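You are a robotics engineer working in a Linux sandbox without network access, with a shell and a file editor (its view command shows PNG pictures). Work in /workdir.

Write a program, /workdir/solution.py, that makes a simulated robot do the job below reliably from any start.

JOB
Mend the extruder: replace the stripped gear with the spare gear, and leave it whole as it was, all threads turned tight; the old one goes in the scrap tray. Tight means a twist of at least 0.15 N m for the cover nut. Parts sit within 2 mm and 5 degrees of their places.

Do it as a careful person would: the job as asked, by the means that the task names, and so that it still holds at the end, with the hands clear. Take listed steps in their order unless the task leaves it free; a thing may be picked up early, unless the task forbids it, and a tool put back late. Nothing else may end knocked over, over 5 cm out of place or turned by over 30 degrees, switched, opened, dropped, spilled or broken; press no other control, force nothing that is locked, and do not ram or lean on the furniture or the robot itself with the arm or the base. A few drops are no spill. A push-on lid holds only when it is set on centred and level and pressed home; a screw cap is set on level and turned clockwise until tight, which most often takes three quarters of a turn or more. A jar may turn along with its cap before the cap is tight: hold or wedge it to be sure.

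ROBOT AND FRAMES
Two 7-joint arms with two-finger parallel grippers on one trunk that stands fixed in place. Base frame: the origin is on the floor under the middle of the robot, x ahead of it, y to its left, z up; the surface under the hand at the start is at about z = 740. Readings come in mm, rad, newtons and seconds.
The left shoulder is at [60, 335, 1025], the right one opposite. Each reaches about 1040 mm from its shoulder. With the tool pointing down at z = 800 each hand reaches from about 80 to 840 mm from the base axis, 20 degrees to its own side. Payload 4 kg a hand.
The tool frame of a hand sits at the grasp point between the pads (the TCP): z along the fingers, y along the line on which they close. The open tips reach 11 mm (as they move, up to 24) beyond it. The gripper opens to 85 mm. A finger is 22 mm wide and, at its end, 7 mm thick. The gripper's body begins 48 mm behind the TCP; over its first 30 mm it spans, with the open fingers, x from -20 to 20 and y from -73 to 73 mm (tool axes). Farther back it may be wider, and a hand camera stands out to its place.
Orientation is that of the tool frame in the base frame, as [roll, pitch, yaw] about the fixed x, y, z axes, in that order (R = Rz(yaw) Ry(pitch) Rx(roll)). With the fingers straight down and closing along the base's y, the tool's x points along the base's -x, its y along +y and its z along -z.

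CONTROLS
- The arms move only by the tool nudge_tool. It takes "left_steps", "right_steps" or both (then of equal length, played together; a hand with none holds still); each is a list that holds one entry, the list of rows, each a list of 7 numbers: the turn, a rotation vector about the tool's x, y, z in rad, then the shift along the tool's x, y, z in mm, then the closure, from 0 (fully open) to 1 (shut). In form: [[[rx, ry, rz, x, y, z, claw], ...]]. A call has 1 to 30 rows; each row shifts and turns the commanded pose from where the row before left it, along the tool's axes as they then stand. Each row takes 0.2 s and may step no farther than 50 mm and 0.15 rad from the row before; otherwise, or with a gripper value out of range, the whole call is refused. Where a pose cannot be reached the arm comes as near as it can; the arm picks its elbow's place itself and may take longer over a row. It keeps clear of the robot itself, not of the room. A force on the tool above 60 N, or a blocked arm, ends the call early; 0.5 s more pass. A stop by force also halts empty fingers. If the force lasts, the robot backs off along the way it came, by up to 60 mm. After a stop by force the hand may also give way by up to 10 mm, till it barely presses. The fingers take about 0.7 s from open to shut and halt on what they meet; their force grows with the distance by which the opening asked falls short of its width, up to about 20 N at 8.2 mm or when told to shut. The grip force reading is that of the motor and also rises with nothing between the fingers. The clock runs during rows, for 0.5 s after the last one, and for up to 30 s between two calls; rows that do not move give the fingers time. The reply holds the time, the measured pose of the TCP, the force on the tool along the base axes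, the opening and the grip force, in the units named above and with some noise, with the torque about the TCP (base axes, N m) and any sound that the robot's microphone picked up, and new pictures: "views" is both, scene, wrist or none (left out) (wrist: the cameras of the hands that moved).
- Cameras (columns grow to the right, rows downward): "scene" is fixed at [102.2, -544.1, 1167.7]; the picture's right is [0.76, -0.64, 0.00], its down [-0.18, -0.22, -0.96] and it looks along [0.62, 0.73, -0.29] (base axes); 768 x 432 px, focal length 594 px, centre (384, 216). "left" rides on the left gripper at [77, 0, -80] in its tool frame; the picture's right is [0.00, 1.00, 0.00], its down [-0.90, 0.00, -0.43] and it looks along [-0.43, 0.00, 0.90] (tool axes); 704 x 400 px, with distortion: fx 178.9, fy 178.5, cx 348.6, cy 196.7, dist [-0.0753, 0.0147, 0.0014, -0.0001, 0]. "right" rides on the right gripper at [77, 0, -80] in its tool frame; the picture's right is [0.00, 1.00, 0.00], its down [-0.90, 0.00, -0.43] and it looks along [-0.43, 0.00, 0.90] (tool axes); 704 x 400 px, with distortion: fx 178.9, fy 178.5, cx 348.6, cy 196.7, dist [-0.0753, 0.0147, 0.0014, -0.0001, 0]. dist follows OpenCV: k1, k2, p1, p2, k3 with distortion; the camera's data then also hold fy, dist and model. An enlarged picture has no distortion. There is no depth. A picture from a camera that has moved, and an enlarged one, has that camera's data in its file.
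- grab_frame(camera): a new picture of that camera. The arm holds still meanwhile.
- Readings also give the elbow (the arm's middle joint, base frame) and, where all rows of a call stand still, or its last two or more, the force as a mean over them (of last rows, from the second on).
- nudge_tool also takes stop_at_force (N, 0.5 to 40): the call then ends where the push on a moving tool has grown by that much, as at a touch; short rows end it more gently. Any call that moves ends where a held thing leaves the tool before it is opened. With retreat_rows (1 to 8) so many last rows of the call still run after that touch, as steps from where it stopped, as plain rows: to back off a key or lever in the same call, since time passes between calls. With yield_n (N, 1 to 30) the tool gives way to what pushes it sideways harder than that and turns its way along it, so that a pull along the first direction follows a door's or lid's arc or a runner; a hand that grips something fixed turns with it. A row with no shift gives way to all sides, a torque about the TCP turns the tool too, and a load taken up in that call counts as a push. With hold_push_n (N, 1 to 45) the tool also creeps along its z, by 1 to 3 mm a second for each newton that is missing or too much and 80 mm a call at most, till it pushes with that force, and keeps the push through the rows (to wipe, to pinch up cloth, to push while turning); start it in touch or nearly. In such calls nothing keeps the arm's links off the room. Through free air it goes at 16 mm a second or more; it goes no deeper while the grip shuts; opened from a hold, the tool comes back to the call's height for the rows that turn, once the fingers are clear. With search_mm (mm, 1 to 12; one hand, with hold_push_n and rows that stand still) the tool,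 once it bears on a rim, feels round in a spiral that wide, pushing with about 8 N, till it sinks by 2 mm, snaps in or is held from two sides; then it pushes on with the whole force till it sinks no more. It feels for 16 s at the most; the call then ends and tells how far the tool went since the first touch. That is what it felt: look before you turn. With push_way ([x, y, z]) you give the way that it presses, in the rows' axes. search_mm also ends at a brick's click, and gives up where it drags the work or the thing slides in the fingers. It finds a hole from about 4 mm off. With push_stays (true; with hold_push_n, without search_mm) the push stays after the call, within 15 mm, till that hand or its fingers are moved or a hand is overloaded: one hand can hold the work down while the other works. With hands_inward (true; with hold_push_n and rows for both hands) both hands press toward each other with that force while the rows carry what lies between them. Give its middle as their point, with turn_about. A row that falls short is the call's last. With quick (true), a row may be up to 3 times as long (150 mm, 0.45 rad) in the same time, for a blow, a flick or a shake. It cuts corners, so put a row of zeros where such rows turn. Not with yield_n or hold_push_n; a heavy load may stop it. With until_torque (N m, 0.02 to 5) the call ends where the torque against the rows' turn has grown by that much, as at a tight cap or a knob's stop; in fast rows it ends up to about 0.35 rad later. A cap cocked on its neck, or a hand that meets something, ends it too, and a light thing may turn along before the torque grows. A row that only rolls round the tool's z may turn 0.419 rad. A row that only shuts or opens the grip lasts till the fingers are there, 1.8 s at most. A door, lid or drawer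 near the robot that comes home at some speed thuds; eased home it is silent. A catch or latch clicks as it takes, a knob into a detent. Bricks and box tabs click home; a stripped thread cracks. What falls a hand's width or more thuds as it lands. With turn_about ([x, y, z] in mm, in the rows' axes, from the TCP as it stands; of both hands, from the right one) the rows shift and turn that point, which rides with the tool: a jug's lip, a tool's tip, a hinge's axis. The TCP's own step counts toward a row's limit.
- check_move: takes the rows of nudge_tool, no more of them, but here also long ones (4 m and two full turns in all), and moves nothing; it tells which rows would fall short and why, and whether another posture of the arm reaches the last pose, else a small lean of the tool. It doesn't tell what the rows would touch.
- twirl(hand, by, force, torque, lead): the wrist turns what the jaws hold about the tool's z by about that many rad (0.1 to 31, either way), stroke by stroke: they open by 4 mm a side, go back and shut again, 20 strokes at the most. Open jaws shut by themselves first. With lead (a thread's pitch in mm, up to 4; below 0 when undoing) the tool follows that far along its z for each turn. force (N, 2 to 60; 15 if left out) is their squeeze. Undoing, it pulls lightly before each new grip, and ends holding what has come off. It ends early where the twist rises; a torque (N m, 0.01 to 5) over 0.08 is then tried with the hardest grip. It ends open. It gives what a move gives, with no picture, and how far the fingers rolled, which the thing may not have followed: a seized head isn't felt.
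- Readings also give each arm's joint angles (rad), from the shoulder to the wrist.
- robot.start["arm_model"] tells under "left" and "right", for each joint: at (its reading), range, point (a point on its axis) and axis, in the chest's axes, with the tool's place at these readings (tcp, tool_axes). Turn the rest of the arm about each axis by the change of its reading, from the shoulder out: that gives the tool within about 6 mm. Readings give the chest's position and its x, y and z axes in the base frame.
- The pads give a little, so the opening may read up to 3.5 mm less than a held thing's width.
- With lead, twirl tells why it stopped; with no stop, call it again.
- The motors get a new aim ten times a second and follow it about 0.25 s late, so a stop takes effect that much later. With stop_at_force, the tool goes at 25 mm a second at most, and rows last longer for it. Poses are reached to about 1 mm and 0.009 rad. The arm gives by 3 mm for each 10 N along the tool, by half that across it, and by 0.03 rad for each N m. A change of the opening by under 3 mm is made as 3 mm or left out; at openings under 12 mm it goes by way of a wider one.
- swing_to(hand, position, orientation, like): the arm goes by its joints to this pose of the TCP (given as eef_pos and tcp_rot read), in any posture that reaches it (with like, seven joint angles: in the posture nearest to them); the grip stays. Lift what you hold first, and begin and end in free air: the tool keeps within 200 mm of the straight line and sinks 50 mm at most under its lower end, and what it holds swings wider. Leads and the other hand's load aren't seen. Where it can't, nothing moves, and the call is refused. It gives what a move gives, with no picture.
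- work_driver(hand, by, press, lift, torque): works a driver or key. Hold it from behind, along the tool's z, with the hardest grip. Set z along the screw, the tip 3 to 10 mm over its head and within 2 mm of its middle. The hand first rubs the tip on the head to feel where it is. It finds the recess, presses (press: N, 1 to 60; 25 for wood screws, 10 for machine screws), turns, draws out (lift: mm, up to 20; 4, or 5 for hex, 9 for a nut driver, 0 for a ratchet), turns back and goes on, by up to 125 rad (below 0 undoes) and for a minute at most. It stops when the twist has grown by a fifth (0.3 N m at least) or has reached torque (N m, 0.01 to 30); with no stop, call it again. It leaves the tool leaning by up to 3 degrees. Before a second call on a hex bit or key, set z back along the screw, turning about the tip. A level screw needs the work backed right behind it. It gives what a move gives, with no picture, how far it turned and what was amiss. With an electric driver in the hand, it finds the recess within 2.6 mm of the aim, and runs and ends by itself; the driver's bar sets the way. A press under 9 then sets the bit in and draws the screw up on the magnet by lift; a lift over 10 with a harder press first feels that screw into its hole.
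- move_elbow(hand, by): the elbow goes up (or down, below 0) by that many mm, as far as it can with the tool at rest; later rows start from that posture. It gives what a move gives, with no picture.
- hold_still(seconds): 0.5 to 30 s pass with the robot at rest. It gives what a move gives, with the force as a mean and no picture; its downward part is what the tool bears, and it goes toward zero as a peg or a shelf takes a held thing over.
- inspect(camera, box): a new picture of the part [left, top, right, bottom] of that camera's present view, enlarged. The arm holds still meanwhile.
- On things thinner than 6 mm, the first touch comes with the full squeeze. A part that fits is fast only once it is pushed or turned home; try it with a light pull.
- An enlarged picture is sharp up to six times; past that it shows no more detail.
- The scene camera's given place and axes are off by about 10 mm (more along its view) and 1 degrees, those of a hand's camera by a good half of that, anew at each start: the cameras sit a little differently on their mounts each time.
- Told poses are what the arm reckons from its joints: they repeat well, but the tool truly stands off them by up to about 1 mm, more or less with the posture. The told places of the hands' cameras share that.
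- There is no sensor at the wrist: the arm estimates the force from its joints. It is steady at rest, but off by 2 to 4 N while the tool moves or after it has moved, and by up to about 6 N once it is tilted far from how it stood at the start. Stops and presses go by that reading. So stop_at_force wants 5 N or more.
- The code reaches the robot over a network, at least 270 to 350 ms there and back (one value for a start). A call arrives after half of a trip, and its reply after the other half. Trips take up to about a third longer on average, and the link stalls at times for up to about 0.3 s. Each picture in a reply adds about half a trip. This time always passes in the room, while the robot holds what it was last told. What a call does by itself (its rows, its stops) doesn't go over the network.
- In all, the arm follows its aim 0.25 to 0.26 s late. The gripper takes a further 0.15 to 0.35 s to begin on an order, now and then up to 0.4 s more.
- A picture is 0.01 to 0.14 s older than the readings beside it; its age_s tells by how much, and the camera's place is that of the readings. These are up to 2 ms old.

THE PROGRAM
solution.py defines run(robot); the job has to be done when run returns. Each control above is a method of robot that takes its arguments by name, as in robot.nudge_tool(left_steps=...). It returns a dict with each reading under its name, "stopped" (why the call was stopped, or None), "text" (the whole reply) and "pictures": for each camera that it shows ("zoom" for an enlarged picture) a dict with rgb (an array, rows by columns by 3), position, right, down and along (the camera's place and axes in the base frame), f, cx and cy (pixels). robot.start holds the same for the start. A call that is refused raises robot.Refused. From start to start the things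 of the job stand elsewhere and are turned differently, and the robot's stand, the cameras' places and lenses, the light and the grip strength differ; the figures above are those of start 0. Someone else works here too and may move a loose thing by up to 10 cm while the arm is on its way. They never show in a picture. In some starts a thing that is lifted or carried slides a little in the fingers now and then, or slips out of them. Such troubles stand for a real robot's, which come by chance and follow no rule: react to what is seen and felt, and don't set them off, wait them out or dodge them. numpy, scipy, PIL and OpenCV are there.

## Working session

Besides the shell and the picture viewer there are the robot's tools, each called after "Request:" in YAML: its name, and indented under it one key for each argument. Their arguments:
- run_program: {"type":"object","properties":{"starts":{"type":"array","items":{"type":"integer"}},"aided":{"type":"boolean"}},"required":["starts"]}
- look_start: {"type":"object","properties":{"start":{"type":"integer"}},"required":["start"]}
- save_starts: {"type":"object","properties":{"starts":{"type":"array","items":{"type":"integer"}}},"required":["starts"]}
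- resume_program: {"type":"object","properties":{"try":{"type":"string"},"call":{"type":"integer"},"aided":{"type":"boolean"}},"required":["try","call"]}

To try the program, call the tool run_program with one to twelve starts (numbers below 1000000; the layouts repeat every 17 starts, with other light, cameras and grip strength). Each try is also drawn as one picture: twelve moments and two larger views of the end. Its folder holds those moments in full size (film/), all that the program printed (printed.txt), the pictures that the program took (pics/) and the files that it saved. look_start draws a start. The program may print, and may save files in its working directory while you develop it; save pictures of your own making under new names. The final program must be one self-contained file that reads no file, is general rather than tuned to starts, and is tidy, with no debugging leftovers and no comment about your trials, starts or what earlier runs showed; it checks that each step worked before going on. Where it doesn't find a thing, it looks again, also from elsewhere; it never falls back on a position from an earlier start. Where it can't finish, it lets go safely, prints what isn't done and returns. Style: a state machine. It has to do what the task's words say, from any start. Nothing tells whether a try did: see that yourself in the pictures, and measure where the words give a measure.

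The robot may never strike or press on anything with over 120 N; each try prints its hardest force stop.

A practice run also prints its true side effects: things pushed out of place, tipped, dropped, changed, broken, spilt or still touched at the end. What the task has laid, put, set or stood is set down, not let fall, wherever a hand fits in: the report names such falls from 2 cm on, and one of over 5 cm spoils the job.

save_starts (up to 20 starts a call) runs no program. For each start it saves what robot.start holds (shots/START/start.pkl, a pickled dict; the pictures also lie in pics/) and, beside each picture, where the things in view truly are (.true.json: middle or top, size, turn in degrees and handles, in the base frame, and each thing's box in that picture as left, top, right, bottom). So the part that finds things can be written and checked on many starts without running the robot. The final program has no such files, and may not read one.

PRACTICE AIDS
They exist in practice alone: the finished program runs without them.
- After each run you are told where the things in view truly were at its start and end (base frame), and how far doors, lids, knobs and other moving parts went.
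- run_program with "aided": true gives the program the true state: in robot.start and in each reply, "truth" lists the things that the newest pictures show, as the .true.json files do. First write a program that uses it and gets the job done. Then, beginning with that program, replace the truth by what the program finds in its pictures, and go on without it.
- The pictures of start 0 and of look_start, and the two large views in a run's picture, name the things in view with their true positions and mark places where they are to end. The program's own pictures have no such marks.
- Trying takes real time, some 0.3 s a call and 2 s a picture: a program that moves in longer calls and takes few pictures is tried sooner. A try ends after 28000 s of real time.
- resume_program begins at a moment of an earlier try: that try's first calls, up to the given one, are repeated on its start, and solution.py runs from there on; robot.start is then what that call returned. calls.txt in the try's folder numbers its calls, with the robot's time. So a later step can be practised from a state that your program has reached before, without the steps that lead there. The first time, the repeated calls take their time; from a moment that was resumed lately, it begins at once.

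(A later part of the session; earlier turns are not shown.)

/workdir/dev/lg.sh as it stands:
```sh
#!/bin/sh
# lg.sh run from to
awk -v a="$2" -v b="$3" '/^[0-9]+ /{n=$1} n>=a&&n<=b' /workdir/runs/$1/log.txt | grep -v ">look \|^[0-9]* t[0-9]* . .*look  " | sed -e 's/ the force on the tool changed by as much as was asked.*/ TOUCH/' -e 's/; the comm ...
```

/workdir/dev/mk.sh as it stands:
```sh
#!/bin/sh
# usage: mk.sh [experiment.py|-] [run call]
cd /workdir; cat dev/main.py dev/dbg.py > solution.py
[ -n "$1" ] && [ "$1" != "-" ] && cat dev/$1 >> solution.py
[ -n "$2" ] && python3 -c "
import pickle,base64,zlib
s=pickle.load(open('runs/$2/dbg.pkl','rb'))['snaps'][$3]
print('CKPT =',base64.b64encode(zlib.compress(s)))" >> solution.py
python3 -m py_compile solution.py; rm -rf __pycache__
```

```bash
cd /workdir/dev; sed -n 860,1230p main.py
```

```text
        self.rise(arm)
        rest = pointing_down(arm.rest, 0.5 * arm.side)
        arm.wind_to(arm.winding(rest), slack=1.5)
        arm.move(rest, step=45)

    def use(self, arm):
        """Gives the work space to one arm."""
        if self.active not in (None, arm):
            self.stand_by(self.active)
        self.active = arm

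    def travel(self, arm, target):
        """Up, across and down to a pose."""
        self.use(arm)
        self.rise(arm)
        arm.wind_to(arm.winding(target), slack=1.5)
        over = self.aloft(target, arm.load, arm.load and arm.load.held)
        arm.move(over)
        if over[2, 3] > target[2, 3] + 1:
            arm.move(target)

    def viewpoint(self, arm, point, height, winding=0.3):
        """A pose of the tool at about a height over a point that is within reach and shows it."""
        toward = (arm.shoulder - point) * [1, 1, 0]
        toward /= norm(toward)
        for back in range(0, 200, 5):
            place = frame(point + Z * height + toward * back, np.cross(Z, toward) * min(0.45, back / 125))
            tool = place @ pointing_down((0, 0, 0), arm.side * winding)
            if arm.stretch(tool) < REACH - 12:
                break
        return tool

    def nearest_arm(self, point):
        """The arm that is at work if it reaches the point with ease, else the nearer one."""
        tool = self.aloft(pointing_down(point))
        if self.active and self.active.stretch(tool) < REACH - 12 and not self.active.intrudes(point):
            return self.active
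        return min(self.arms, key=lambda arm: arm.stretch(tool))

    # -- choosing poses

    def room(self, points, part):
        """The least distance from some points to the extruder and to all parts but one."""
        things = [(other.pose, other.boxes) for other in self.parts if other is not part and not other.lost]
        room = np.inf
        for pose, boxes in [(self.site, EXTRUDER_BOXES), *things]:
            local = apply(inv(pose), points)[:, None]
            outside = np.maximum(np.maximum(boxes[:, 0] - local, local - boxes[:, 1]), 0)
            room = min(room, norm(outside, axis=2).min(initial=np.inf))
        return room

    def hides(self, eye, point):
        """Tells whether the extruder hides a thing that lies beside it."""
        return point[2] < self.table_z + 55 and screened(eye, [point + 8 * Z], self.site, EXTRUDER_BOXES)[0]

    def crowding(self, tool, part, pose):
        """The cost of what stands near the opened hand when it is round a part; infinite for a collision."""
        points = apply(tool, hand_cloud(part.opening))
        heights = points[:, 2] - self.table_z
        room = self.room(points[heights < HEADROOM], part)
        if room < 0.3 or (heights < self.plan.at(self.plan.backdrop, points) + 0.3).any():
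            return np.inf
        low = points[(heights < 38) & (norm(points[:, :2] - pose[:2, 3], axis=1) > part.radius + 35)]
        hidden = self.hides(apply(raised(tool, 36), CAMERA), pose[:3, 3])
        return 0.25 * max(0, 9 - room) + 6 * (not self.plan.at(self.plan.bare, low).all()) + 4 * hidden

    def easiest(self, arm, part, options):
        """Of options, each a cost, a pose of the tool and one of the part, the cheapest within reach."""
        reachable = []
        for cost, tool, pose in options:
            stretch = max(arm.stretch(tool), arm.stretch(self.aloft(tool, part, inv(tool) @ pose)) - 8)
            out, aside = arm.slant(tool)
            least = max(0.1, 1.5 * aside - 0.3)
            if (stretch < REACH and out < 0.45 and least < arm.winding(tool) < 5.1 - least
                    and not arm.intrudes(apply(tool, [0 * Z, -WRIST * Z])).any()):
                cost += abs(arm.winding(tool) - 0.6) / 2 + max(0, stretch - 690) / 40
                reachable.append((cost + 0.7 * max(0, self.setbacks - 1) * self.random.random(), tool, pose))
        best = (np.inf, None)
        for cost, tool, pose in sorted(reachable, key=lambda option: option[0]):
            if cost < best[0]:
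                best = min(best, (cost + self.crowding(tool, part, pose), tool), key=lambda option: option[0])
        return best

    def best_tool(self, arm, part, pose, held):
        """The cost and the pose of the best way for an arm to have a part at a pose."""
        tools = [pose @ spin(angle) @ inv(held) for angle in np.arange(0, 2 * pi - 0.01, part.period)]
        return self.easiest(arm, part, [(4 * lean_of(tool), tool, tool @ held) for tool in tools])

    def fallen_grips(self, part):
        """Grips across a fallen nut or gear; the nearer to upright they can turn it, the less they cost."""
        axis, middle = part.pose[:3, 2], apply(part.pose, Z * part.waist)
        middle[2] = max(middle[2] + 5.5, max(self.table_z, part.bottom(part.pose)) + 13.5)
        for turn, tilt in product(np.arange(24) * pi / 12, np.linspace(*TILTS, 8)):
            tool = pointing_down(middle, np.arctan2(axis[1], axis[0]) + turn, tilt)
            tool = tool @ frame(-Z * (fingertip(part.width) - 11))
            skew, level = abs(tool[:3, 1] @ axis), level_tilt(inv(tool) @ part.pose)
            righting = 8 * abs(level - np.clip(level, *TILTS)) + level ** 2 + 6 * skew if skew < 0.35 else 40
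            yield righting + tilt ** 2, tool, part.pose

    def end_grips(self, cover):
        """Grips at either end of the upturned cover, by which it can be swung over the other end."""
        for way in cover.ways:
            held = cover.grip(way, TILTS[0], -44 * np.cos(way))
            yield 0, cover.pose @ frame(turn=X * pi) @ inv(held), cover.pose

    def choose_grip(self, part, goal=None, tilts=None):
        """The arm and the pose with which a part is best taken, and if possible put at a goal."""
        if part.bottom(part.pose) < self.table_z + 2:
            self.plan.admit(part)
        options = []
        for arm in self.arms:
            if part.fallen:
                grips = self.end_grips(part) if part is self.cover else self.fallen_grips(part)
                options.append((*self.easiest(arm, part, grips), arm))
                continue
            for way, tilt, shift in product(part.ways, tilts or part.tilts, part.shifts):
                held = part.grip(way, tilt, shift)
                cost, tool = self.best_tool(arm, part, part.pose, held)
                if tool is not None and goal is not None:
                    cost += min(50, self.best_tool(arm, part, goal, held)[0])
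                options.append((cost + abs(shift) / 5, tool, arm))
        _, tool, arm = min(options, key=lambda option: option[0] + 0.2 * (option[2] is not self.active))
        return arm, tool

    def parking_places(self, arm, part):
        """Poses on bare table for a part; the best are near, well away from all else, and not beyond other parts."""
        start, points = part.pose[:3, 3], self.plan.points(self.table_z + part.stand)
        beside = Z * (self.table_z + HEADROOM + 40 + WRIST) - arm.shoulder
        cost = norm(points - start, axis=2) + 6 * (norm(points * [1, 1, 0] + beside, axis=2) - REACH + 50).clip(0)
        room = self.plan.depth(self.plan.bare)
        for other in self.parts:
            if other is not part and not other.lost and not other.seated:
                room = np.minimum(room, norm((points - other.pose[:3, 3])[..., :2], axis=2) - other.radius)
                cost += 3 * (part.radius + other.radius - off_way(other.pose[:3, 3], start, points)).clip(0)
        if self.cover.seated and part is not self.cover:
            for place in islice(self.parking_places(arm, self.cover), 1):
                room = np.minimum(room, off_way(points, self.site[:3, 3], place[:3, 3]) - self.cover.radius)
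        cost += 6 * (part.radius + 55 + 40 * part.fallen - room).clip(0)
        cost[(room < part.radius + 15) | arm.intrudes(points, margin=15)] = np.inf
        while np.isfinite(cost.min()):
            best = points[np.unravel_index(cost.argmin(), cost.shape)]
            yield frame(best, self.site[:3, :3])
            cost[norm(points - best, axis=2) < 30] = np.inf

    def righting_poses(self, arm, place):
        """Poses in which the fallen part in the hand may be let go; the more upright, the less they cost."""
        part, level = arm.load, level_tilt(arm.load.held)
        for yaw, tilt in product(np.arange(24) * pi / 12, np.clip(level, *part.swing) * np.array([1, 0.7, 0])):
            tool = pointing_down((0, 0, 0), yaw, tilt)
            lowest = min(part.bottom(tool @ part.held), apply(tool, hand_cloud(part.width))[:, 2].min() - 1)
            tool = frame([*(place - tool @ part.held)[:2, 3], self.table_z - lowest]) @ tool
            yield 8 * abs(level - tilt) + 6 * abs(arm.slant(tool)[0]), tool, tool @ part.held

    # -- seeing

    def look(self, arm, point=None, radius=0, extruder=True):
        """A view that knows what the hand's load and the extruder hide; a wide one if no point is given."""
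        view = arm.look(point, radius)
        if extruder and arm.site is not None and (point is None or point[2] < self.table_z + 55):
            view.screens.append((arm.site, EXTRUDER_BOXES))
        if arm.load:
            view.screens.append((view.tool @ arm.load.held, arm.load.boxes))
        return view

    def measure(self, arm, part, guess, slack, depth=1.0):
        """The pose of a part near a guess as the arm sees it from where it is, or None."""
        view = self.look(arm, guess[:3, 3], max(48, part.radius + slack + 8))
        if lean_of(guess) > 0.001:
            fit = fit_freely(view, part, guess, min(slack, 7), 3, 0.08)
            sight, sunk = view.camera[:3, 3] - guess[:3, 3], part.bottom(guess) - part.bottom(fit.pose)
            return frame(sight / sight[2] * sunk) @ fit.pose if fit.quality > 0.45 else None
        leeway = spans(2.5, 2.5, depth, yaw=part.play) if part.seated else spans(slack, slack, depth, yaw=part.fit_yaw)
        fits = [fit_part([view], part, guess @ spin(way), leeway) for way in part.ways[:1 if part.seated else None]]
        fit = max(fits, key=lambda fit: fit.quality)
        return fit.pose if fit.quality > (0.45 if part.seated else 0.55) else None

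    def look_at_home(self, arm, part):
        """Tells whether a part is at or just over its home, and notes whether it sits there."""
        home = arm.site @ part.home
        view = self.look(arm, home[:3, 3], part.radius + 25)
        fit = max((fit_freely(view, part, raised(home, height), 3, 5, 0.06) for height in (2, 10, 18)),
                  key=lambda fit: fit.quality)
        if fit.quality < 0.5:
            return False
        part.pose, part.lost = fit.pose, False
        part.seated = (gap(fit.pose, home) < 2.5 and lean_of(fit.pose) < 0.1
                       and fit.pose[2, 3] < home[2, 3] + part.thread + 4)
        if part.seated:
            part.pose = raised(home, np.clip(fit.pose[2, 3] - home[2, 3], 0, part.thread))
        return True

    def lookouts(self, part):
        """Arms and poses from which to search for a part, beginning near where it last was."""
        if part.pose is not None:
            point = np.array([*part.pose[:2, 3], self.table_z])
            arm = self.nearest_arm(point)
            yield arm, self.viewpoint(arm, point + X * 30, 200)
            yield arm, self.viewpoint(arm, point, 230, 2.4)
        for shift, height, winding in (((-150, 110), 280, 0.3), ((70, 70), 220, 0.3), ((70, 60), 200, 4.7),
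                                       ((-200, 250), 280, 0.3), ((0, 260), 260, 0.3)):
            for arm in sorted(self.arms, key=lambda arm: arm is not self.active):
                point = self.site[:3, 3] + [shift[0], shift[1] * arm.side, 0]
                yield arm, self.viewpoint(arm, point, height, winding)

    def search(self, part):
        """Looks for a loose part, from more and more places."""
        for arm, tool in self.lookouts(part):
            self.travel(arm, tool)
            view = self.look(arm)
            self.plan.chart(view, self.table_z)
            spot = {self.tray: self.spot, self.cover: self.spot_cover}.get(part, self.spot_anyhow)
            if spot(arm, view, part):
                return
        raise Setback(f'the {part.name} is nowhere to be seen')

    def spot(self, arm, view, part):
        """Takes a closer look wherever a wide view seems to show a part; tells whether it stands there."""
        for guess in self.plan.spots(view, part, self.table_z, part.stand):
            pose = self.measure(arm, part, guess, 12)
            if pose is not None:
                part.pose, part.lost = pose, False
                return True
        return False

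    def spot_anyhow(self, arm, view, part):
        """The same for a nut or gear that may lie in any attitude, and on top of something."""
        view.screens = view.screens[:1]
        eye = view.camera[:3, 3]
        twins = [other.pose[:3, 3] for other in self.parts if type(other) is type(part) and not other.lost]
        for guess in self.plan.spots(view, part, self.table_z, part.stand):
            sight = (eye - guess[:3, 3]) / norm(eye - guess[:3, 3])
            if all(norm(np.cross(twin - eye, sight)) > part.radius + 3 for twin in twins):
                if gap(arm.pose, view.tool) + abs(arm.pose[2, 3] - view.tool[2, 3]) > 5 or arm is not self.active:
                    self.travel(arm, view.tool)
                point = guess[:3, 3] + 45 * sight
                fits = fit_anyhow(self.look(arm, point, part.radius + 25, extruder=False), part, point, 65)
                fit = max(fits, key=lambda fit: fit.quality)
                point = apply(fit.pose, Z * part.waist)
                point += sight / sight[2] * max(0, self.table_z + 8 - point[2])
                if fit.quality > 0.4 and self.examine(part, point):
                    return True
        return False

    def spot_cover(self, arm, view, cover):
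        """The same for the cover, which may also be propped up, stand on edge or lie on its face."""
        flat = [[guess @ spin(way) @ frame(turn=X * roll) for way in cover.ways for roll in (0, -0.5, 0.5)]
                for guess in self.plan.spots(view, cover, self.table_z, 10)]
        on_edge = [[guess @ frame(-16 * Z, X * roll) for roll in (-pi / 2, pi / 2)]
                   for guess in self.plan.spots(view, CoverEdge('cover'), self.table_z, 32)]
        for guesses in flat[:1] + on_edge[:2] + flat[1:]:
            close = self.look(arm, guesses[0][:3, 3], cover.radius + 22)
            fit = max((fit_freely(close, cover, guess, 6, 14, 0.22, 0.05) for guess in guesses),
                      key=lambda fit: fit.quality)
            pose = raised(fit.pose, max(0, self.table_z - cover.bottom(fit.pose)))
            if fit.quality > 0.68 and gap(pose, fit.guess) < 25 and cover.bottom(fit.pose) > self.table_z - 4:
                views = chain([close], self.close_views(cover, pose[:3, 3]))
                face_up = lean_of(pose) > 0.5 or any(cover.shows_bearing(view, pose) for view in views)
                cover.pose, cover.lost = pose if face_up else pose @ frame(turn=X * pi), False
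                return True
        return False

    def close_views(self, part, point):
        """Views of a point from as many sides as the hand can get to."""
        arm = self.nearest_arm(point)
        for winding in (0.3, 1.9, 3.4, 4.8):
            low = self.viewpoint(arm, point, 80, winding)
            for tool in (low, self.aloft(low)):
                if not self.hides(apply(tool, CAMERA), point) and self.crowding(tool, part, frame(point)) == 0:
                    self.travel(arm, tool)
                    yield self.look(arm, point, part.radius + 22)
                    break

    def examine(self, part, point):
        """Finds how a nut or gear lies: what fits one close view has to fit another, and clear the table."""
        views = list(islice(self.close_views(part, point), 2))
        options = []
        for first, second in permutations(views, 2):
            for fit in fit_anyhow(first, part, point, 30):
                check = fit_freely(second, part, fit.pose, 5, 4, 0.07)
                sunk = max(0, self.table_z - 1.5 - part.bottom(check.pose))
                pose = check.pose if second is views[-1] else fit.pose
                options.append(((fit.quality + check.quality) / 2 - 0.03 * sunk, pose))
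        quality, pose = max(options, key=lambda option: option[0], default=(0, None))
        if quality > 0.56:
            part.pose, part.lost = raised(pose, max(0, self.table_z - part.bottom(pose))), False
        return quality > 0.56

    def doubt(self, part):
        """Has a part looked for again, and with it the loose ones that were near it."""
        for other in self.parts:
            if other is part or not (other.lost or other.seated or other.done) and gap(other.pose, part.pose) < 120:
                other.lost = True

    def check_grip(self, arm):
        """Measures how the part sits between the pads."""
        part = arm.load
        view = arm.look((arm.pose @ part.held)[:3, 3], max(36, 0.8 * part.radius + 12))
        leeway = np.vstack([turned(spans(part.drift, 0.7, 0, 0.01, part.sway), inv(part.held)),
                            turned(spans(z=8), inv(view.tool @ part.held)), spans(yaw=part.play)])
        fit = fit_part([view], part, view.tool @ part.held, leeway)
        if fit.quality < 0.4:
            raise Setback(f'the {part.name} has shifted in the fingers')
        part.held = inv(view.tool) @ fit.pose

    # -- handling

    def reach_for(self, part, goal=None, tilts=None):
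        """Brings an open hand round a part, seeing on the way that it is still there."""
        arm, tool = self.choose_grip(part, goal, tilts)
        if tool is None:
            if part is self.cover and not part.seated:
                self.draw_clear(part)
            self.doubt(part)
            raise Setback(f'no hand could get round the {part.name}')
        self.use(arm)
        self.rise(arm)
        arm.open(part.opening)
        self.travel(arm, self.aloft(raised(tool, 36)))
        for slack in (12, 4):
            pose = self.measure(arm, part, part.pose, slack)
            if pose is None:
                part.lost = True
                raise Setback(f'the {part.name} is not where it was')
            turn = wrapped(yaw_of(pose) - yaw_of(part.pose)) if part.symmetry else 0.0
            tool = frame(pose[:3, 3], Z * turn) @ frame(-part.pose[:3, 3]) @ tool
            part.pose = pose
            if abs(turn) > 0.5:
                raise Setback(f'the {part.name} lies the other way round')
            if slack > 4:
                arm.move(raised(tool, 36))
        self.lower(arm, tool, 22)
        if arm.pose[2, 3] > tool[2, 3] + 2.5:
            self.doubt(part)
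            raise Setback(f'the hand met something on its way to the {part.name}')
        return arm

    def draw_clear(self, cover):
        """Rests the fingertips on the cover and draws it into the open, which also tips it off its edge."""
        points = apply(cover.pose, cover.body)
        across = np.arctan2(cover.pose[0, 0], -cover.pose[1, 0])

        def ease(shift):
            room = sum(min(25, self.room(points + share * shift, cover)) for share in (0.2, 0.6, 1))
            return room + 30 * self.plan.at(self.plan.bare, points + shift).mean() - abs(shift @ cover.pose[:3, 0]) / 3

        shift = max((apply(spin(across + k * pi / 6), 60 * X) for k in range(12)), key=ease)
        top = np.array([*cover.pose[:2, 3], points[:, 2].max() + fingertip(cover.opening)])
        tools = [(20 * share, pointing_down(top + share * shift, across + way), cover.pose)
                 for share in (0, 0.1, 0.2) for way in cover.ways]
        _, tool, arm = min(((*self.easiest(arm, cover, tools), arm) for arm in self.arms), key=lambda option: option[0])
        if tool is not None:
            self.use(arm)
            self.rise(arm)
            arm.open(cover.opening)
            self.travel(arm, raised(tool, 8))
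            if arm.feel(raised(tool, self.table_z + 4 - points[:, 2].max())):
                arm.play(arm.rows_to(frame(shift) @ arm.pose, 5), hold_push_n=DRAG)

    def lower(self, arm, tool, free, beyond=0.0):
        """Lowers the hand to a pose, lining up until the height at which it may first touch."""
        for height in (free + 4, free + 1.5):
            arm.move(raised(tool, height), step=8)
        if gap(arm.pose, tool) > 4:
            raise Setback(f'the {arm.name} arm falls short')
        if free > 10:
            arm.feel(raised(tool, 3))
        for _ in range(2):
            if not arm.feel(raised(tool, -beyond)) or arm.pose[2, 3] < tool[2, 3] + 1:
                break

    def grasp(self, arm, part):
```

```bash
cd /workdir/dev; sed -n 1230,1580p main.py
```

```text
    def grasp(self, arm, part):
        """Shuts the fingers, which centre the part and square its axis with the pads."""
        held = inv(arm.pose) @ part.pose
        arm.shut()
        if arm.reading('width') < EMPTY or abs(arm.reading('width') - part.width) > 3 and not part.fallen:
            arm.open(part.opening)
            part.lost = True
            raise Setback(f'the fingers did not close on the {part.name}')
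        square = Rotation.align_vectors([held[:3, 2] * [1, 0, 1]], [held[:3, 2]])[0].as_matrix()
        arm.load, part.held = part, frame(held[:3, 3] * [1, 0, 1], square @ held[:3, :3])

    def lift(self, arm, part):
        """Draws the held part gently off what it stands on or in."""
        if part.seated:
            self.plan.chart(self.look(arm), self.table_z)
        part.seated = False
        if arm.feel(raised(arm.pose, 26 if gap(part.pose, self.site) < 60 else 6), force=14):
            arm.open(part.opening)
            part.lost = True
            raise Setback(f'the {part.name} does not come free')
        self.rise(arm)

    def take(self, part, goal=None):
        arm = self.reach_for(part, goal)
        self.grasp(arm, part)
        self.lift(arm, part)
        return arm

    def hover(self, arm, goal, height):
        """Holds the part over a goal; gives that goal, turned as far as the part allows to suit the arm."""
        part = arm.load
        tool = self.best_tool(arm, part, goal, part.held)[1]
        if tool is None:
            raise Setback(f'the {part.name} cannot be put in place with this grip')
        self.travel(arm, raised(tool, height))
        return tool @ part.held

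    def release(self, arm, pose):
        part = arm.load
        arm.open(part.opening)
        part.pose = pose
        arm.move(raised(arm.pose, 30), step=10)

    def set_down(self, arm, goal):
        """Feels its way down with the held part, which hangs just over a goal, lets go and sees it stand."""
        part, tool = arm.load, goal @ inv(arm.load.held)
        arm.feel(raised(tool, -4))
        if arm.pose[2, 3] > tool[2, 3] + 9:
            raise Setback(f'something is in the way of the {part.name}')
        part.lost, fallen = True, part.fallen
        self.release(arm, goal)
        if not fallen:
            if self.measure(arm, part, upright(goal, goal[2, 3]), 6, depth=3) is None:
                raise Setback(f'the {part.name} does not stand where it was set down')
            part.lost = False

    def park(self, arm):
        """Sets the held part down on the table; a fallen one is turned toward upright, and left to settle."""
        part = arm.load
        for place in islice(self.parking_places(arm, part), 20):
            tool = (self.easiest(arm, part, self.righting_poses(arm, place)) if part.fallen
                    else self.best_tool(arm, part, place, part.held))[1]
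            if tool is not None:
                self.travel(arm, raised(tool, 14))
                self.set_down(arm, tool @ part.held)
                return
        raise Setback(f'there is no room for the {part.name}')

    def insert(self, arm, depth):
        """Puts the held part onto its studs or into its seat, which it enters by a depth."""
        part = arm.load
        home = raised(arm.site @ part.home, part.thread)
        for _ in range(3):
            goal = self.hover(arm, home, depth + 12)
            self.check_grip(arm)
            tool = goal @ inv(part.held)
            self.lower(arm, tool, depth + 1, beyond=2)
            if arm.pose[2, 3] > tool[2, 3] + 1.5:
                down = [float(value) for value in -arm.pose[2, :3]]
                arm.play([np.zeros(6)] * 5, hold_push_n=8, search_mm=3, push_way=down)
            if arm.pose[2, 3] < tool[2, 3] + 1.5:
                self.release(arm, home)
                part.lost = not (self.look_at_home(arm, part) and part.seated)
                if part.lost:
                    raise Setback(f'the {part.name} does not sit right')
                return
            arm.feel(raised(tool, depth + 12), force=14)
        raise Setback(f'the {part.name} does not go home')

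    def let_go(self):
        """Sets down whatever a hand holds, and lifts the hands."""
        for arm in self.arms:
            with suppress(Setback):
                if arm.load:
                    self.park(arm)
            with suppress(Setback):
                if arm.load:
                    arm.load.lost = True
                    arm.feel(raised(arm.pose, self.table_z + 10 - arm.pose[2, 3]))
                    self.release(arm, arm.pose @ arm.load.held)
            with suppress(Setback):
                self.rise(arm)


class Job(Bench):
    """The state machine: each state is a method that returns the name of the next one."""

    def survey(self):
        """Calibrates both cameras, measures the extruder with each and maps the table."""
        self.active = None
        for arm in self.arms:
            self.stand_by(arm)
        for arm in self.arms:
            self.travel(arm, pointing_down((430, 130 * arm.side, self.table_z + 280), 0.2 * arm.side, 0.35))
            arm.calibrate()
            self.find_extruder(arm)
            self.map_table(arm)
        if gap(*(arm.site @ self.old.home for arm in self.arms)) > 6:
            raise Setback('the two cameras disagree about the extruder')
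        self.plan.find_backdrop(self.site[0, 3] + 70)
        for part in (*self.nuts, self.cover, self.old):
            part.pose, part.seated, part.lost = self.site @ part.home, True, False
        return 'unscrew'

    def find_extruder(self, arm):
        """Looks for two nuts that stand as far apart as the studs."""
        nut, pair = self.nuts[0], NutPair('extruder')
        arm.site = None
        for x, y, tilt in ((420, 100, -0.35), (470, 0, -0.35), (440, 250, -0.35), (380, 100, 0.1)):
            self.travel(arm, pointing_down((x, y * arm.side, self.table_z + 280), 0.2 * arm.side, tilt))
            spots = self.plan.spots(self.look(arm), nut, self.table_z, nut.home[2, 3])
            for first, second in combinations(spots, 2):
                if abs(gap(first, second) - np.ptp(STUDS)) < 9:
                    dx, dy = (second - first)[:2, 3]
                    pose = self.measure(arm, pair, (first + second) / 2 @ spin(np.arctan2(dy, dx)), 10, depth=10)
                    if pose is not None and self.measure_extruder(arm, pair, pose):
                        return
        raise Setback('the extruder is nowhere to be seen')

    def measure_extruder(self, arm, pair, pose):
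        """Two close views give the studs' places and height, and the side on which the gear sits."""
        views = []
        for winding in (1.5, 0.3):
            self.travel(arm, self.viewpoint(arm, pose[:3, 3], 65, winding))
            views.append(arm.look(pose[:3, 3], 30 + 25 * winding))
        fit = fit_part(views, pair, pose, spans(6, 6, 10, yaw=0.08))
        if fit.quality < 0.6:
            return False
        sites = [raised(fit.pose, -self.nuts[0].home[2, 3]) @ spin(way) for way in (0, pi)]
        self.site = arm.site = max(
            sites, key=lambda site: fit_part(views, self.cover, site @ self.cover.home, spans(1, 1, 1)).quality)
        self.table_z = self.site[2, 3]
        return True

    def map_table(self, arm):
        """Charts the table on an arm's side, and notes the spare gear and the tray if they show."""
        for shift, height in (((70, 70), 220), ((-130, 110), 280)):
            point = self.site[:3, 3] + [shift[0], shift[1] * arm.side, 0]
            self.travel(arm, self.viewpoint(arm, point, height))
            view = self.look(arm)
            self.plan.chart(view, self.table_z)
            for part in (self.spare, self.tray):
                if part.lost:
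                    self.spot(arm, view, part)

    def recover(self):
        """Finds what has slipped or been moved and makes it fit to be taken again."""
        for _ in range(TRIES):
            part = next((part for part in self.parts if part.lost), None)
            if part is None:
                return
            self.find_again(part)
            if not self.lies_well(part):
                part.lost = True
                self.park(self.take(part))
        raise Setback(f'the {part.name} does not stay upright')

    def find_again(self, part):
        part.seated = False
        if part.pose is not None and part.home is not None and gap(part.pose, self.site @ part.home) < 40:
            home = (self.site @ part.home)[:3, 3]
            arm = self.nearest_arm(home)
            self.travel(arm, self.aloft(self.viewpoint(arm, home, 55)))
            if self.look_at_home(arm, part):
                return
        self.search(part)

    def lies_well(self, part):
        """Tells whether a part that has been found may stay where it is."""
        if part is self.tray or part.seated or part is self.old and self.in_tray(part):
            return True
        free = self.room(apply(part.pose, part.body), part) > 3 and part.bottom(part.pose) < self.table_z + 4
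        if free and part.pose[2, 2] > np.cos(part.plumb):
            part.pose = upright(part.pose, self.table_z + part.stand)
            return True
        return isinstance(part, Gear) and not part.fallen

    def in_tray(self, part):
        place = apply(inv(self.tray.pose), part.pose[:3, 3])
        return abs(place[:2]).max() < 30 and place[2] < 14

    def unscrew(self):
        """Takes the next nut off and sets it down on the table."""
        nut = next((nut for nut in self.nuts if nut.seated), None)
        if nut is None:
            return 'lift_cover'
        self.twirl_off(self.reach_for(nut, tilts=(0.0,)), nut)
        return 'unscrew'

    def twirl_off(self, arm, nut):
        if not any('come off' in arm.twirl(-31, lead=-PITCH, force=25)[1] for _ in range(5)):
            nut.lost = True
            raise Setback('a nut does not come off')
        arm.claw = 1.0
        arm.load, nut.held = nut, nut.grip(0.0, 0.0)
        self.lift(arm, nut)
        self.park(arm)

    def lift_cover(self):
        if self.cover.seated:
            self.park(self.take(self.cover))
        return 'scrap_gear'

    def scrap_gear(self):
        """Takes the stripped gear out and stands it in the tray."""
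        if self.in_tray(self.old):
            self.old.done = True
            return 'fit_gear'
        standing = frame(Z * (Tray.floor + self.old.stand))
        arm = self.reach_for(self.old, self.tray.pose @ standing)
        if self.old.seated:
            self.spare.home = self.old.home @ spin(yaw_of(self.old.pose) - yaw_of(self.site))
        self.grasp(arm, self.old)
        self.lift(arm, self.old)
        for _ in range(3):
            goal = self.hover(arm, self.tray.pose @ standing, 42)
            pose = self.measure(arm, self.tray, self.tray.pose, 15)
            if pose is not None:
                self.tray.pose, goal = pose, frame((pose @ standing)[:3, 3], goal[:3, :3])
                arm.move(raised(goal @ inv(self.old.held), 14), step=20)
                self.set_down(arm, goal)
                return 'scrap_gear'
            self.search(self.tray)
        raise Setback('the tray could not be measured')

    def fit_gear(self):
        self.put_home(self.spare, 9)
        self.spare.done = True
        return 'fit_cover'

    def fit_cover(self):
        self.put_home(self.cover, 22)
        self.cover.done = True
        return 'screw_on'

    def put_home(self, part, depth):
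        if not part.seated:
            self.insert(self.take(part, raised(self.site @ part.home, part.thread)), depth)

    def screw_on(self):
        """Puts the next nut on its stud and turns it tight."""
        nut = next((nut for nut in self.nuts if not nut.done), None)
        if nut is None:
            return 'withdraw'
        self.put_home(nut, 8)
        arm, tool = self.choose_grip(nut, tilts=(0.0,))
        if tool is None:
            raise Setback('no hand could get round the nut on its stud')
        if arm is not self.active or gap(arm.pose, tool) > 10 or arm.reading('width') < 30:
            self.use(arm)
            self.rise(arm)
            arm.open(nut.opening)
            self.travel(arm, raised(tool, 30))
        self.run_down(arm, nut)
        self.tighten(arm, nut)
        nut.done = True
        self.rise(arm)
        return 'screw_on'

    def see_nut(self, arm, nut):
        """How far a nut on its stud stands over its seat, and where its ribs are."""
        home = arm.site @ nut.home
        view = arm.look(home[:3, 3] + Z * 3, 36)
        fit = fit_part([view], nut, raised(home, 3), spans(1.5, 1.5, 6))
        if fit.quality < 0.45:
            nut.lost = True
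            raise Setback('the nut is not on its stud')
        height = fit.pose[2, 3] - home[2, 3]
        nut.pose = raised(home, np.clip(height, 0, THREAD))
        return height, rib_phase(view, fit.pose)

    def surround(self, arm, nut):
        """Centres the open hand on a nut on its stud."""
        for _ in range(2):
            arm.move(pointing_down(nut.pose[:3, 3] + Z * (nut.grip_z + PAD_DEPTH), yaw_of(arm.pose)), step=8)

    def run_down(self, arm, nut):
        """Turns a nut through the length of its thread; one that jams on the way is taken off again."""
        height = self.see_nut(arm, nut)[0]
        to_go = 2 * pi * np.clip(height + 2, 0, THREAD) / PITCH
        for _ in range(6):
            if to_go > 0.5:
                self.surround(arm, nut)
                to_go -= arm.twirl(min(to_go, 31), lead=PITCH, force=20, torque=0.2)[0]
                height = self.see_nut(arm, nut)[0]
        if height > 2.8:
            self.surround(arm, nut)
            self.twirl_off(arm, nut)
            raise Setback('the nut does not run down its thread')

    def tighten(self, arm, nut):
        """Strokes with the hardest grip, until the pads have twice slipped and left the ribs where they were."""
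        start, stroke = 2.4 + 0.9 * arm.side, 3.5 * RIB
        firm, ribs, slips = False, 0.0, 0
        for _ in range(20):
            arm.wind_to(start)
            self.surround(arm, nut)
            before, (height, ribs) = ribs, self.see_nut(arm, nut)
            slips = slips + 1 if firm and abs(wrapped(ribs - before)) < 1.2 else 0
            if slips >= 2 and height < 2:
                return
            arm.shut()
            arm.roll(stroke, pace=0.25)
            firm = arm.reading('gripper_force') > FIRM and abs(arm.reading('width') - nut.width) < 2
            arm.open(32)
        raise Setback('the nut does not get tight')

    def withdraw(self):
        self.stand_by(self.active)
        return 'done'

    def run(self, state='survey'):
        while state != 'done' and self.setbacks < TRIES:
            try:
                if state != 'survey':
                    self.recover()
                state, self.setbacks = getattr(self, state)(), 0
            except Setback as setback:
                print(f'{state}: {setback}')
                self.setbacks += 1
                self.let_go()
        jobs = {'scrap the stripped gear': [self.old], 'fit the spare gear': [self.spare],
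                'refit the cover': [self.cover], 'tighten the nuts': self.nuts}
        left = [job for job, parts in jobs.items() if not all(part.done for part in parts)]
        print('Not done: ' + ', '.join(left) if left else 'The extruder is mended.')


def run(robot):
    Job(robot).run()
```

```bash
cd /workdir/dev; ./lg.sh 032_start9 240 256 200; cat dbg.py | head -80
```

```text
242 t790 r take>reach_for>lower>move  [513.1,-95.0,790.3] y1.84 F [0.5,0.0,-0.2] T 0.14 w 41.1 0.1  
243 t791 r take>reach_for>lower>move  [514.0,-96.2,789.4] y1.84 F [0.8,0.2,-0.2] T 0.17 w 41.1 0.0  
244 t794 r take>reach_for>lower>feel f6 [514.0,-94.8,768.0] y1.84 F [1.5,-0.7,-0.6] T 0.22 w 41.1 0.1  
245 t795 r take>reach_for>lower>feel f6 [512.6,-95.3,765.0] y1.84 F [1.1,-0.3,-0.7] T 0.22 w 41.1 0.0  
246 t796 r take>grasp>shut  [513.2,-95.1,765.8] y1.84 F [0.6,-0.1,1.7] T 0.14 w 32.0 29.0  
247 t798 r take>lift>feel f14 [513.4,-94.7,771.4] y1.84 F [0.9,-0.4,-1.7] T -0.07 w 32.0 28.9  
248 t799 r take>lift>rise>move  [513.3,-95.2,884.7] y1.84 F [0.4,0.1,-1.7] T 0.0 w 32.0 28.9  
249 t801 r park>travel>wind_to>move  [431.6,-230.3,974.5] y1.84 F [1.1,-0.4,-0.6] T -0.11 w 0.0 15.4 stopped in row 6 (right hand): the held thing left the tool
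!!! SETBACK the cover slipped out of the fingers
=== RECOVER after call 249
250 t805 r find_again>search>travel>wind_to>roll  [431.4,-230.7,974.5] y-0.29 F [-0.2,-0.6,-0.4] T 0.01 w 0.0 16.1  
251 t807 r find_again>search>travel>move  [450.2,-189.2,940.6] y-0.30 F [2.0,-1.1,-1.7] T 0.05 w 0.0 15.9  
      TRUTH extruder cover [387.0,-193.0,745.0] yaw 146.0 tilt 180
   253 SPOTS cover [[386,-194]]
   253 SPOTS cover [[380,-200],[574,-36],[734,-18]]
   255 FIT fit_freely cover q0.77 [ 386.4 -193.1  745.9] y-33.6 l0.8 moved [ 0.4  0.9 -4.7] err [-0.6 -0.1  0.9] tyaw 146.0 ttilt 180.0
   255 FIT fit_freely cover q0.75 [ 386.  -193.6  745.9] y-33.7 l8.2 moved [ 0.   0.4 -4.7] err [-1.  -0.6  0.9] tyaw 146.0 ttilt 180.0
   255 FIT fit_freely cover q0.76 [ 386.5 -193.   746.1] y-33.6 l2.4 moved [ 0.5  1.  -4.5] err [-0.5  0.   1.1] tyaw 146.0 ttilt 180.0
   255 FIT fit_freely cover q0.65 [ 386.4 -193.1  746. ] y146.4 l0.6 moved [ 0.4  0.9 -4.6] err [-0.6 -0.1  1. ] tyaw 146.0 ttilt 180.0
   255 FIT fit_freely cover q0.64 [ 386.5 -193.   746.3] y146.3 l2.6 moved [ 0.5  1.  -4.3] err [-0.5  0.   1.3] tyaw 146.0 ttilt 180.0
   255 FIT fit_freely cover q0.63 [ 386.  -193.6  746.1] y146.3 l8.6 moved [ 0.   0.4 -4.6] err [-1.  -0.6  1.1] tyaw 146.0 ttilt 180.0
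256 t820 r find_again>search>spot_cover>close_views>travel>move  [386.6,-193.3,884.9] y-0.30 F [0.5,-0.3,0.0] T 0.02 w 0.0 15.5  


# ------------------------------------------------------------------ debugging
import sys, time, pickle, traceback
np.set_printoptions(precision=1, suppress=True, linewidth=200)
_LOG = open('log.txt', 'w'); _N = [0]; _TRUTH = {}; _VIEWS = []
def log(*a):
    print(*a, file=_LOG, flush=True)
def pstr(p):
    return 'None' if p is None else '%s y%.1f l%.1f' % (p[:3, 3].round(1), np.degrees(yaw_of(p)), np.degrees(lean_of(p)))
def _stack():
    f = sys._getframe(2); out = []
    while f:
        n = f.f_code.co_name
        if n == 'run': break
        if not n.startswith(('_', '<')) and n not in ('play', 'call', 'state', 'experiment') and n not in out[-1:]: out.append(n)
        f = f.f_back
    return '>'.join(out[::-1])
_call0 = Link.call
def _call(self, control, **k):
    _N[0] += 1
    r = _call0(self, control, **k)
    h = k.get('hand') or k.get('camera') or ('left' if 'left_steps' in k else 'right' if 'right_steps' in k else None)
    if control in ('inspect', 'grab_frame'):
        for t in r.get('truth') or []:
            if 'centre' in t and any(n in t['name'] for n in ('nut', 'gear', 'cover', 'tray')) and 'stand' not in t['name']:
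                key = (t['name'], tuple(np.round(t['centre'], 0)), round(t['yaw']), round(t['tilt']))
                if key not in _TRUTH:
                    _TRUTH[key] = 1
                    log('      TRUTH', t['name'], t['centre'], 'yaw', t['yaw'], 'tilt', t['tilt'])
        self.truth = r.get('truth') or []
    elif h:
        opts = {a: b for a, b in k.items() if not a.endswith('steps') and a != 'hand'}
        log('%d t%.0f %s %s %s' % (_N[0], r['clock'], h[0], _stack(), opts or ''), r[h + '_eef_pos'], 'y%.2f' % wrapped(r[h + '_tcp_rot'][2] + pi), 'F', r[h + '_contact_force'], 'Tz', r[h + '_ft_torque'][2], 'w', r[h + '_width'], r[h + '_gripper_force'], r['stopped'] or '',
            ' | '.join(l for l in r['text'].split('\n') if not l.startswith(('left_', 'right_', 'chest', 'clock')))[:260] if control == 'twirl' or 'search_mm' in k or 'sound' in r['text'] or 'heard' in r['text'] else '')
    return r
Link.call = _call
_look0 = Arm.look
def _look(self, *a, **k):
    v = _look0(self, *a, **k); v.n = _N[0]; v.truth = self.link.truth; v.hand = self.name
    _VIEWS.append(dict(n=v.n, tool=v.tool, mount=self.mount, width=v.width, f=v.focal, c=v.centre, hand=self.name, where=_stack(), truth=v.truth, site=self.site,
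                       load=self.load and (self.load.name, self.load.held)))
    return v
Arm.look = _look
_fit0 = fit_part
def fit_part(views, part, guess, leeway):
    f = _fit0(views, part, guess, leeway)
    if 'fit_anyhow' in _stack() or _stack().endswith('examine>fit_freely'): return f
    return _logfit(views, part, guess, leeway, f, _stack().split('>')[-1])
_any0 = fit_anyhow
def fit_anyhow(view, part, point, depth):
    fits = _any0(view, part, point, depth); f = max(fits, key=lambda f: f.quality); _logfit([view], part, f.guess, f.leeway, f, 'anyhow'); return fits
_ex0 = Bench.examine
def _ex(self, part, point):
    ok = _ex0(self, part, point); log('   EXAMINE', part.name, ok, pstr(part.pose), 'up %.2f' % part.pose[2, 2] if ok else ''); return ok
Bench.examine = _ex
_sn0 = Job.see_nut
def _sn(self, arm, nut):
    h, r = _sn0(self, arm, nut); log('   NUT height %.1f ribs %.1f' % (h, np.degrees(r) / 12)); return h, r
Job.see_nut = _sn
def _logfit(views, part, guess, leeway, f, where):
    p = f.pose
    v = views[-1]; names = {'cover': 'extruder cover', 'extruder': 'extruder cover'}
    c = [t for t in v.truth if t['name'] == names.get(part.name, part.name) and 'centre' in t]
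    err = ''
    if c:
        t = min(c, key=lambda t: norm(np.array(t['centre']) - p[:3, 3]))
        dz = {'cover nut': 2.5, 'scrap tray': 9, 'extruder': 14.5}.get(part.name, 0)
        err = 'err %s tyaw %.1f ttilt %.1f' % ((p[:3, 3] - t['centre'] - Z * dz).round(1), t['yaw'], t['tilt'])
    log('   %d FIT %s %s q%.2f' % (v.n, where, part.name, f.quality), pstr(p), 'moved', (p[:3, 3] - guess[:3, 3]).round(1), err)
    for d in _VIEWS:
        if d['n'] == v.n: d.setdefault('fits', []).append((part.name, guess, leeway, p, f.quality))
    return f
_spots0 = Plan.spots
def _spots(self, view, part, *a):
    s = _spots0(self, view, part, *a); log('   %d SPOTS' % view.n, part.name, [p[:2, 3].round().astype(int).tolist() for p in s]); return s
Plan.spots = _spots
_init0 = Setback.__init__
def _init(self, m): log('!!! SETBACK', m); Exception.__init__(self, m)
Setback.__init__ = _init
```

```bash
cd /workdir/dev; time python fake.py 0 q 2>&1 | tail -25
```

```text
real	0m14.407s
user	0m14.073s
sys	0m0.497s
```

```bash
cd /workdir/dev; sed -n 80,140p dbg.py; ./mk.sh; tail -5 ../solution.py; cat lg2.sh ev.sh
```

```text
Setback.__init__ = _init
CKPT = None
_SNAPS = {}
def _snap(job, name):
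    plain = lambda o, skip=(): {k: v for k, v in o.__dict__.items() if k not in skip}
    ix = lambda p: None if p is None else job.parts.index(p)
    return pickle.dumps(dict(state=name, n=_N[0], site=job.site, table_z=job.table_z, active=job.active and job.active.name,
        bare=np.packbits(job.plan.bare), backdrop=np.uint8(job.plan.backdrop.clip(0, 255)), parts=[plain(p) for p in job.parts],
        arms=[dict(claw=a.claw, site=a.site, mount=a.mount, load=ix(a.load), lens={k: v for k, v in a.lens.items() if k != 'rgb'}) for a in job.arms]))
def _restore(robot, snap):
    import types
    s = pickle.loads(snap); start = dict(robot.start)
    start['pictures'] = {n: dict(a['lens'], rgb=np.zeros((400, 704, 3), np.uint8)) for n, a in zip(('left', 'right'), s['arms'])}
    if 'left_eef_pos' not in start: start.update(robot.hold_still(seconds=0.5), pictures=start['pictures'])
    job = Job(types.SimpleNamespace(start=start)); job.link.robot = robot
    job.site, job.table_z = s['site'], s['table_z']
    job.plan.bare = np.unpackbits(s['bare'])[:job.plan.bare.size].reshape(job.plan.SHAPE) > 0; job.plan.backdrop = s['backdrop'].astype(float)
    for p, d in zip(sorted(job.parts, key=lambda p: p.name), sorted(s['parts'], key=lambda d: d['name'])): p.__dict__.update(d)
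    for a, d in zip(job.arms, s['arms']):
        a.claw, a.site, a.mount, a.load = d['claw'], d['site'], d['mount'], None if d['load'] is None else job.parts[d['load']]
        if a.name == s['active']: job.active = a
    _N[0] = s['n']
    return job, s['state']
def _watch(job, name):
    fn = getattr(job, name)
    def state():
        job.next = name; _SNAPS[_N[0]] = _snap(job, name); log('=== STATE', name, 'after call', _N[0])
        job.next = fn(); return job.next
    setattr(job, name, state)
_rec0 = Job.recover
def recover(self):
    if any(p.lost for p in self.parts): _SNAPS[_N[0]] = _snap(self, getattr(self, 'next', 'unscrew')); log('=== RECOVER after call', _N[0])
    _rec0(self)
Job.recover = recover
def experiment(job, state):
    job.run(state)
def run(robot):
    t = time.process_time()
    if CKPT:
        import base64, zlib
        job, state = _restore(robot, zlib.decompress(base64.b64decode(CKPT)))
    else:
        job, state = Job(robot), 'survey'
    for name in ('survey', 'unscrew', 'lift_cover', 'scrap_gear', 'fit_gear', 'fit_cover', 'screw_on', 'withdraw'):
        _watch(job, name)
    try:
        experiment(job, state)
    except Exception:
        log(traceback.format_exc()); print(traceback.format_exc()[-700:])
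    _SNAPS[_N[0]] = _snap(job, 'end')
    pickle.dump(dict(views=_VIEWS, snaps=_SNAPS, bare=np.packbits(job.plan.bare), backdrop=np.uint8(job.plan.backdrop.clip(0, 255))), open('dbg.pkl', 'wb'))
    print('clock', job.link.readings['clock'], 'calls', _N[0], 'pics', len(_VIEWS), 'cpu %.0f' % (time.process_time() - t))
    except Exception:
        log(traceback.format_exc()); print(traceback.format_exc()[-700:])
    _SNAPS[_N[0]] = _snap(job, 'end')
    pickle.dump(dict(views=_VIEWS, snaps=_SNAPS, bare=np.packbits(job.plan.bare), backdrop=np.uint8(job.plan.backdrop.clip(0, 255))), open('dbg.pkl', 'wb'))
    print('clock', job.link.readings['clock'], 'calls', _N[0], 'pics', len(_VIEWS), 'cpu %.0f' % (time.process_time() - t))
#!/bin/sh
./lg.sh $1 ${2:-0} ${3:-9999} ${4:-170} | awk '/FIT (fit_freely|measure)/{k=$1; q=$5; if(!(k in b)||q>bq[k]){b[k]=$0;bq[k]=q}; last=k; next} {if(last!=""){print b[last]; last=""} print}' | grep -v "close_views\|lower>\|wind_to\|rise>move\|travel>move\|>open\|release>move\|reach_for>move"
#!/bin/sh
# the events of a run: setbacks, what examine found with the truth before it, grips of fallen parts
awk '/TRUTH/{t[$2 $3]=$0; last=$0} /^[0-9]+ t/{n=$1} /FIT anyhow/{a=$0} /EXAMINE/{sub(/.*err/,"err",a); print n, $0, a} /^!!!|^DROP/{print n,$0} /recover>take>grasp>shut|take>grasp>shut/&&/recover/{print}' /workdir/runs/$1/log.txt | sed 's/   */ /g; s/!!! SETBACK/!/' | cut -c1-150
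```

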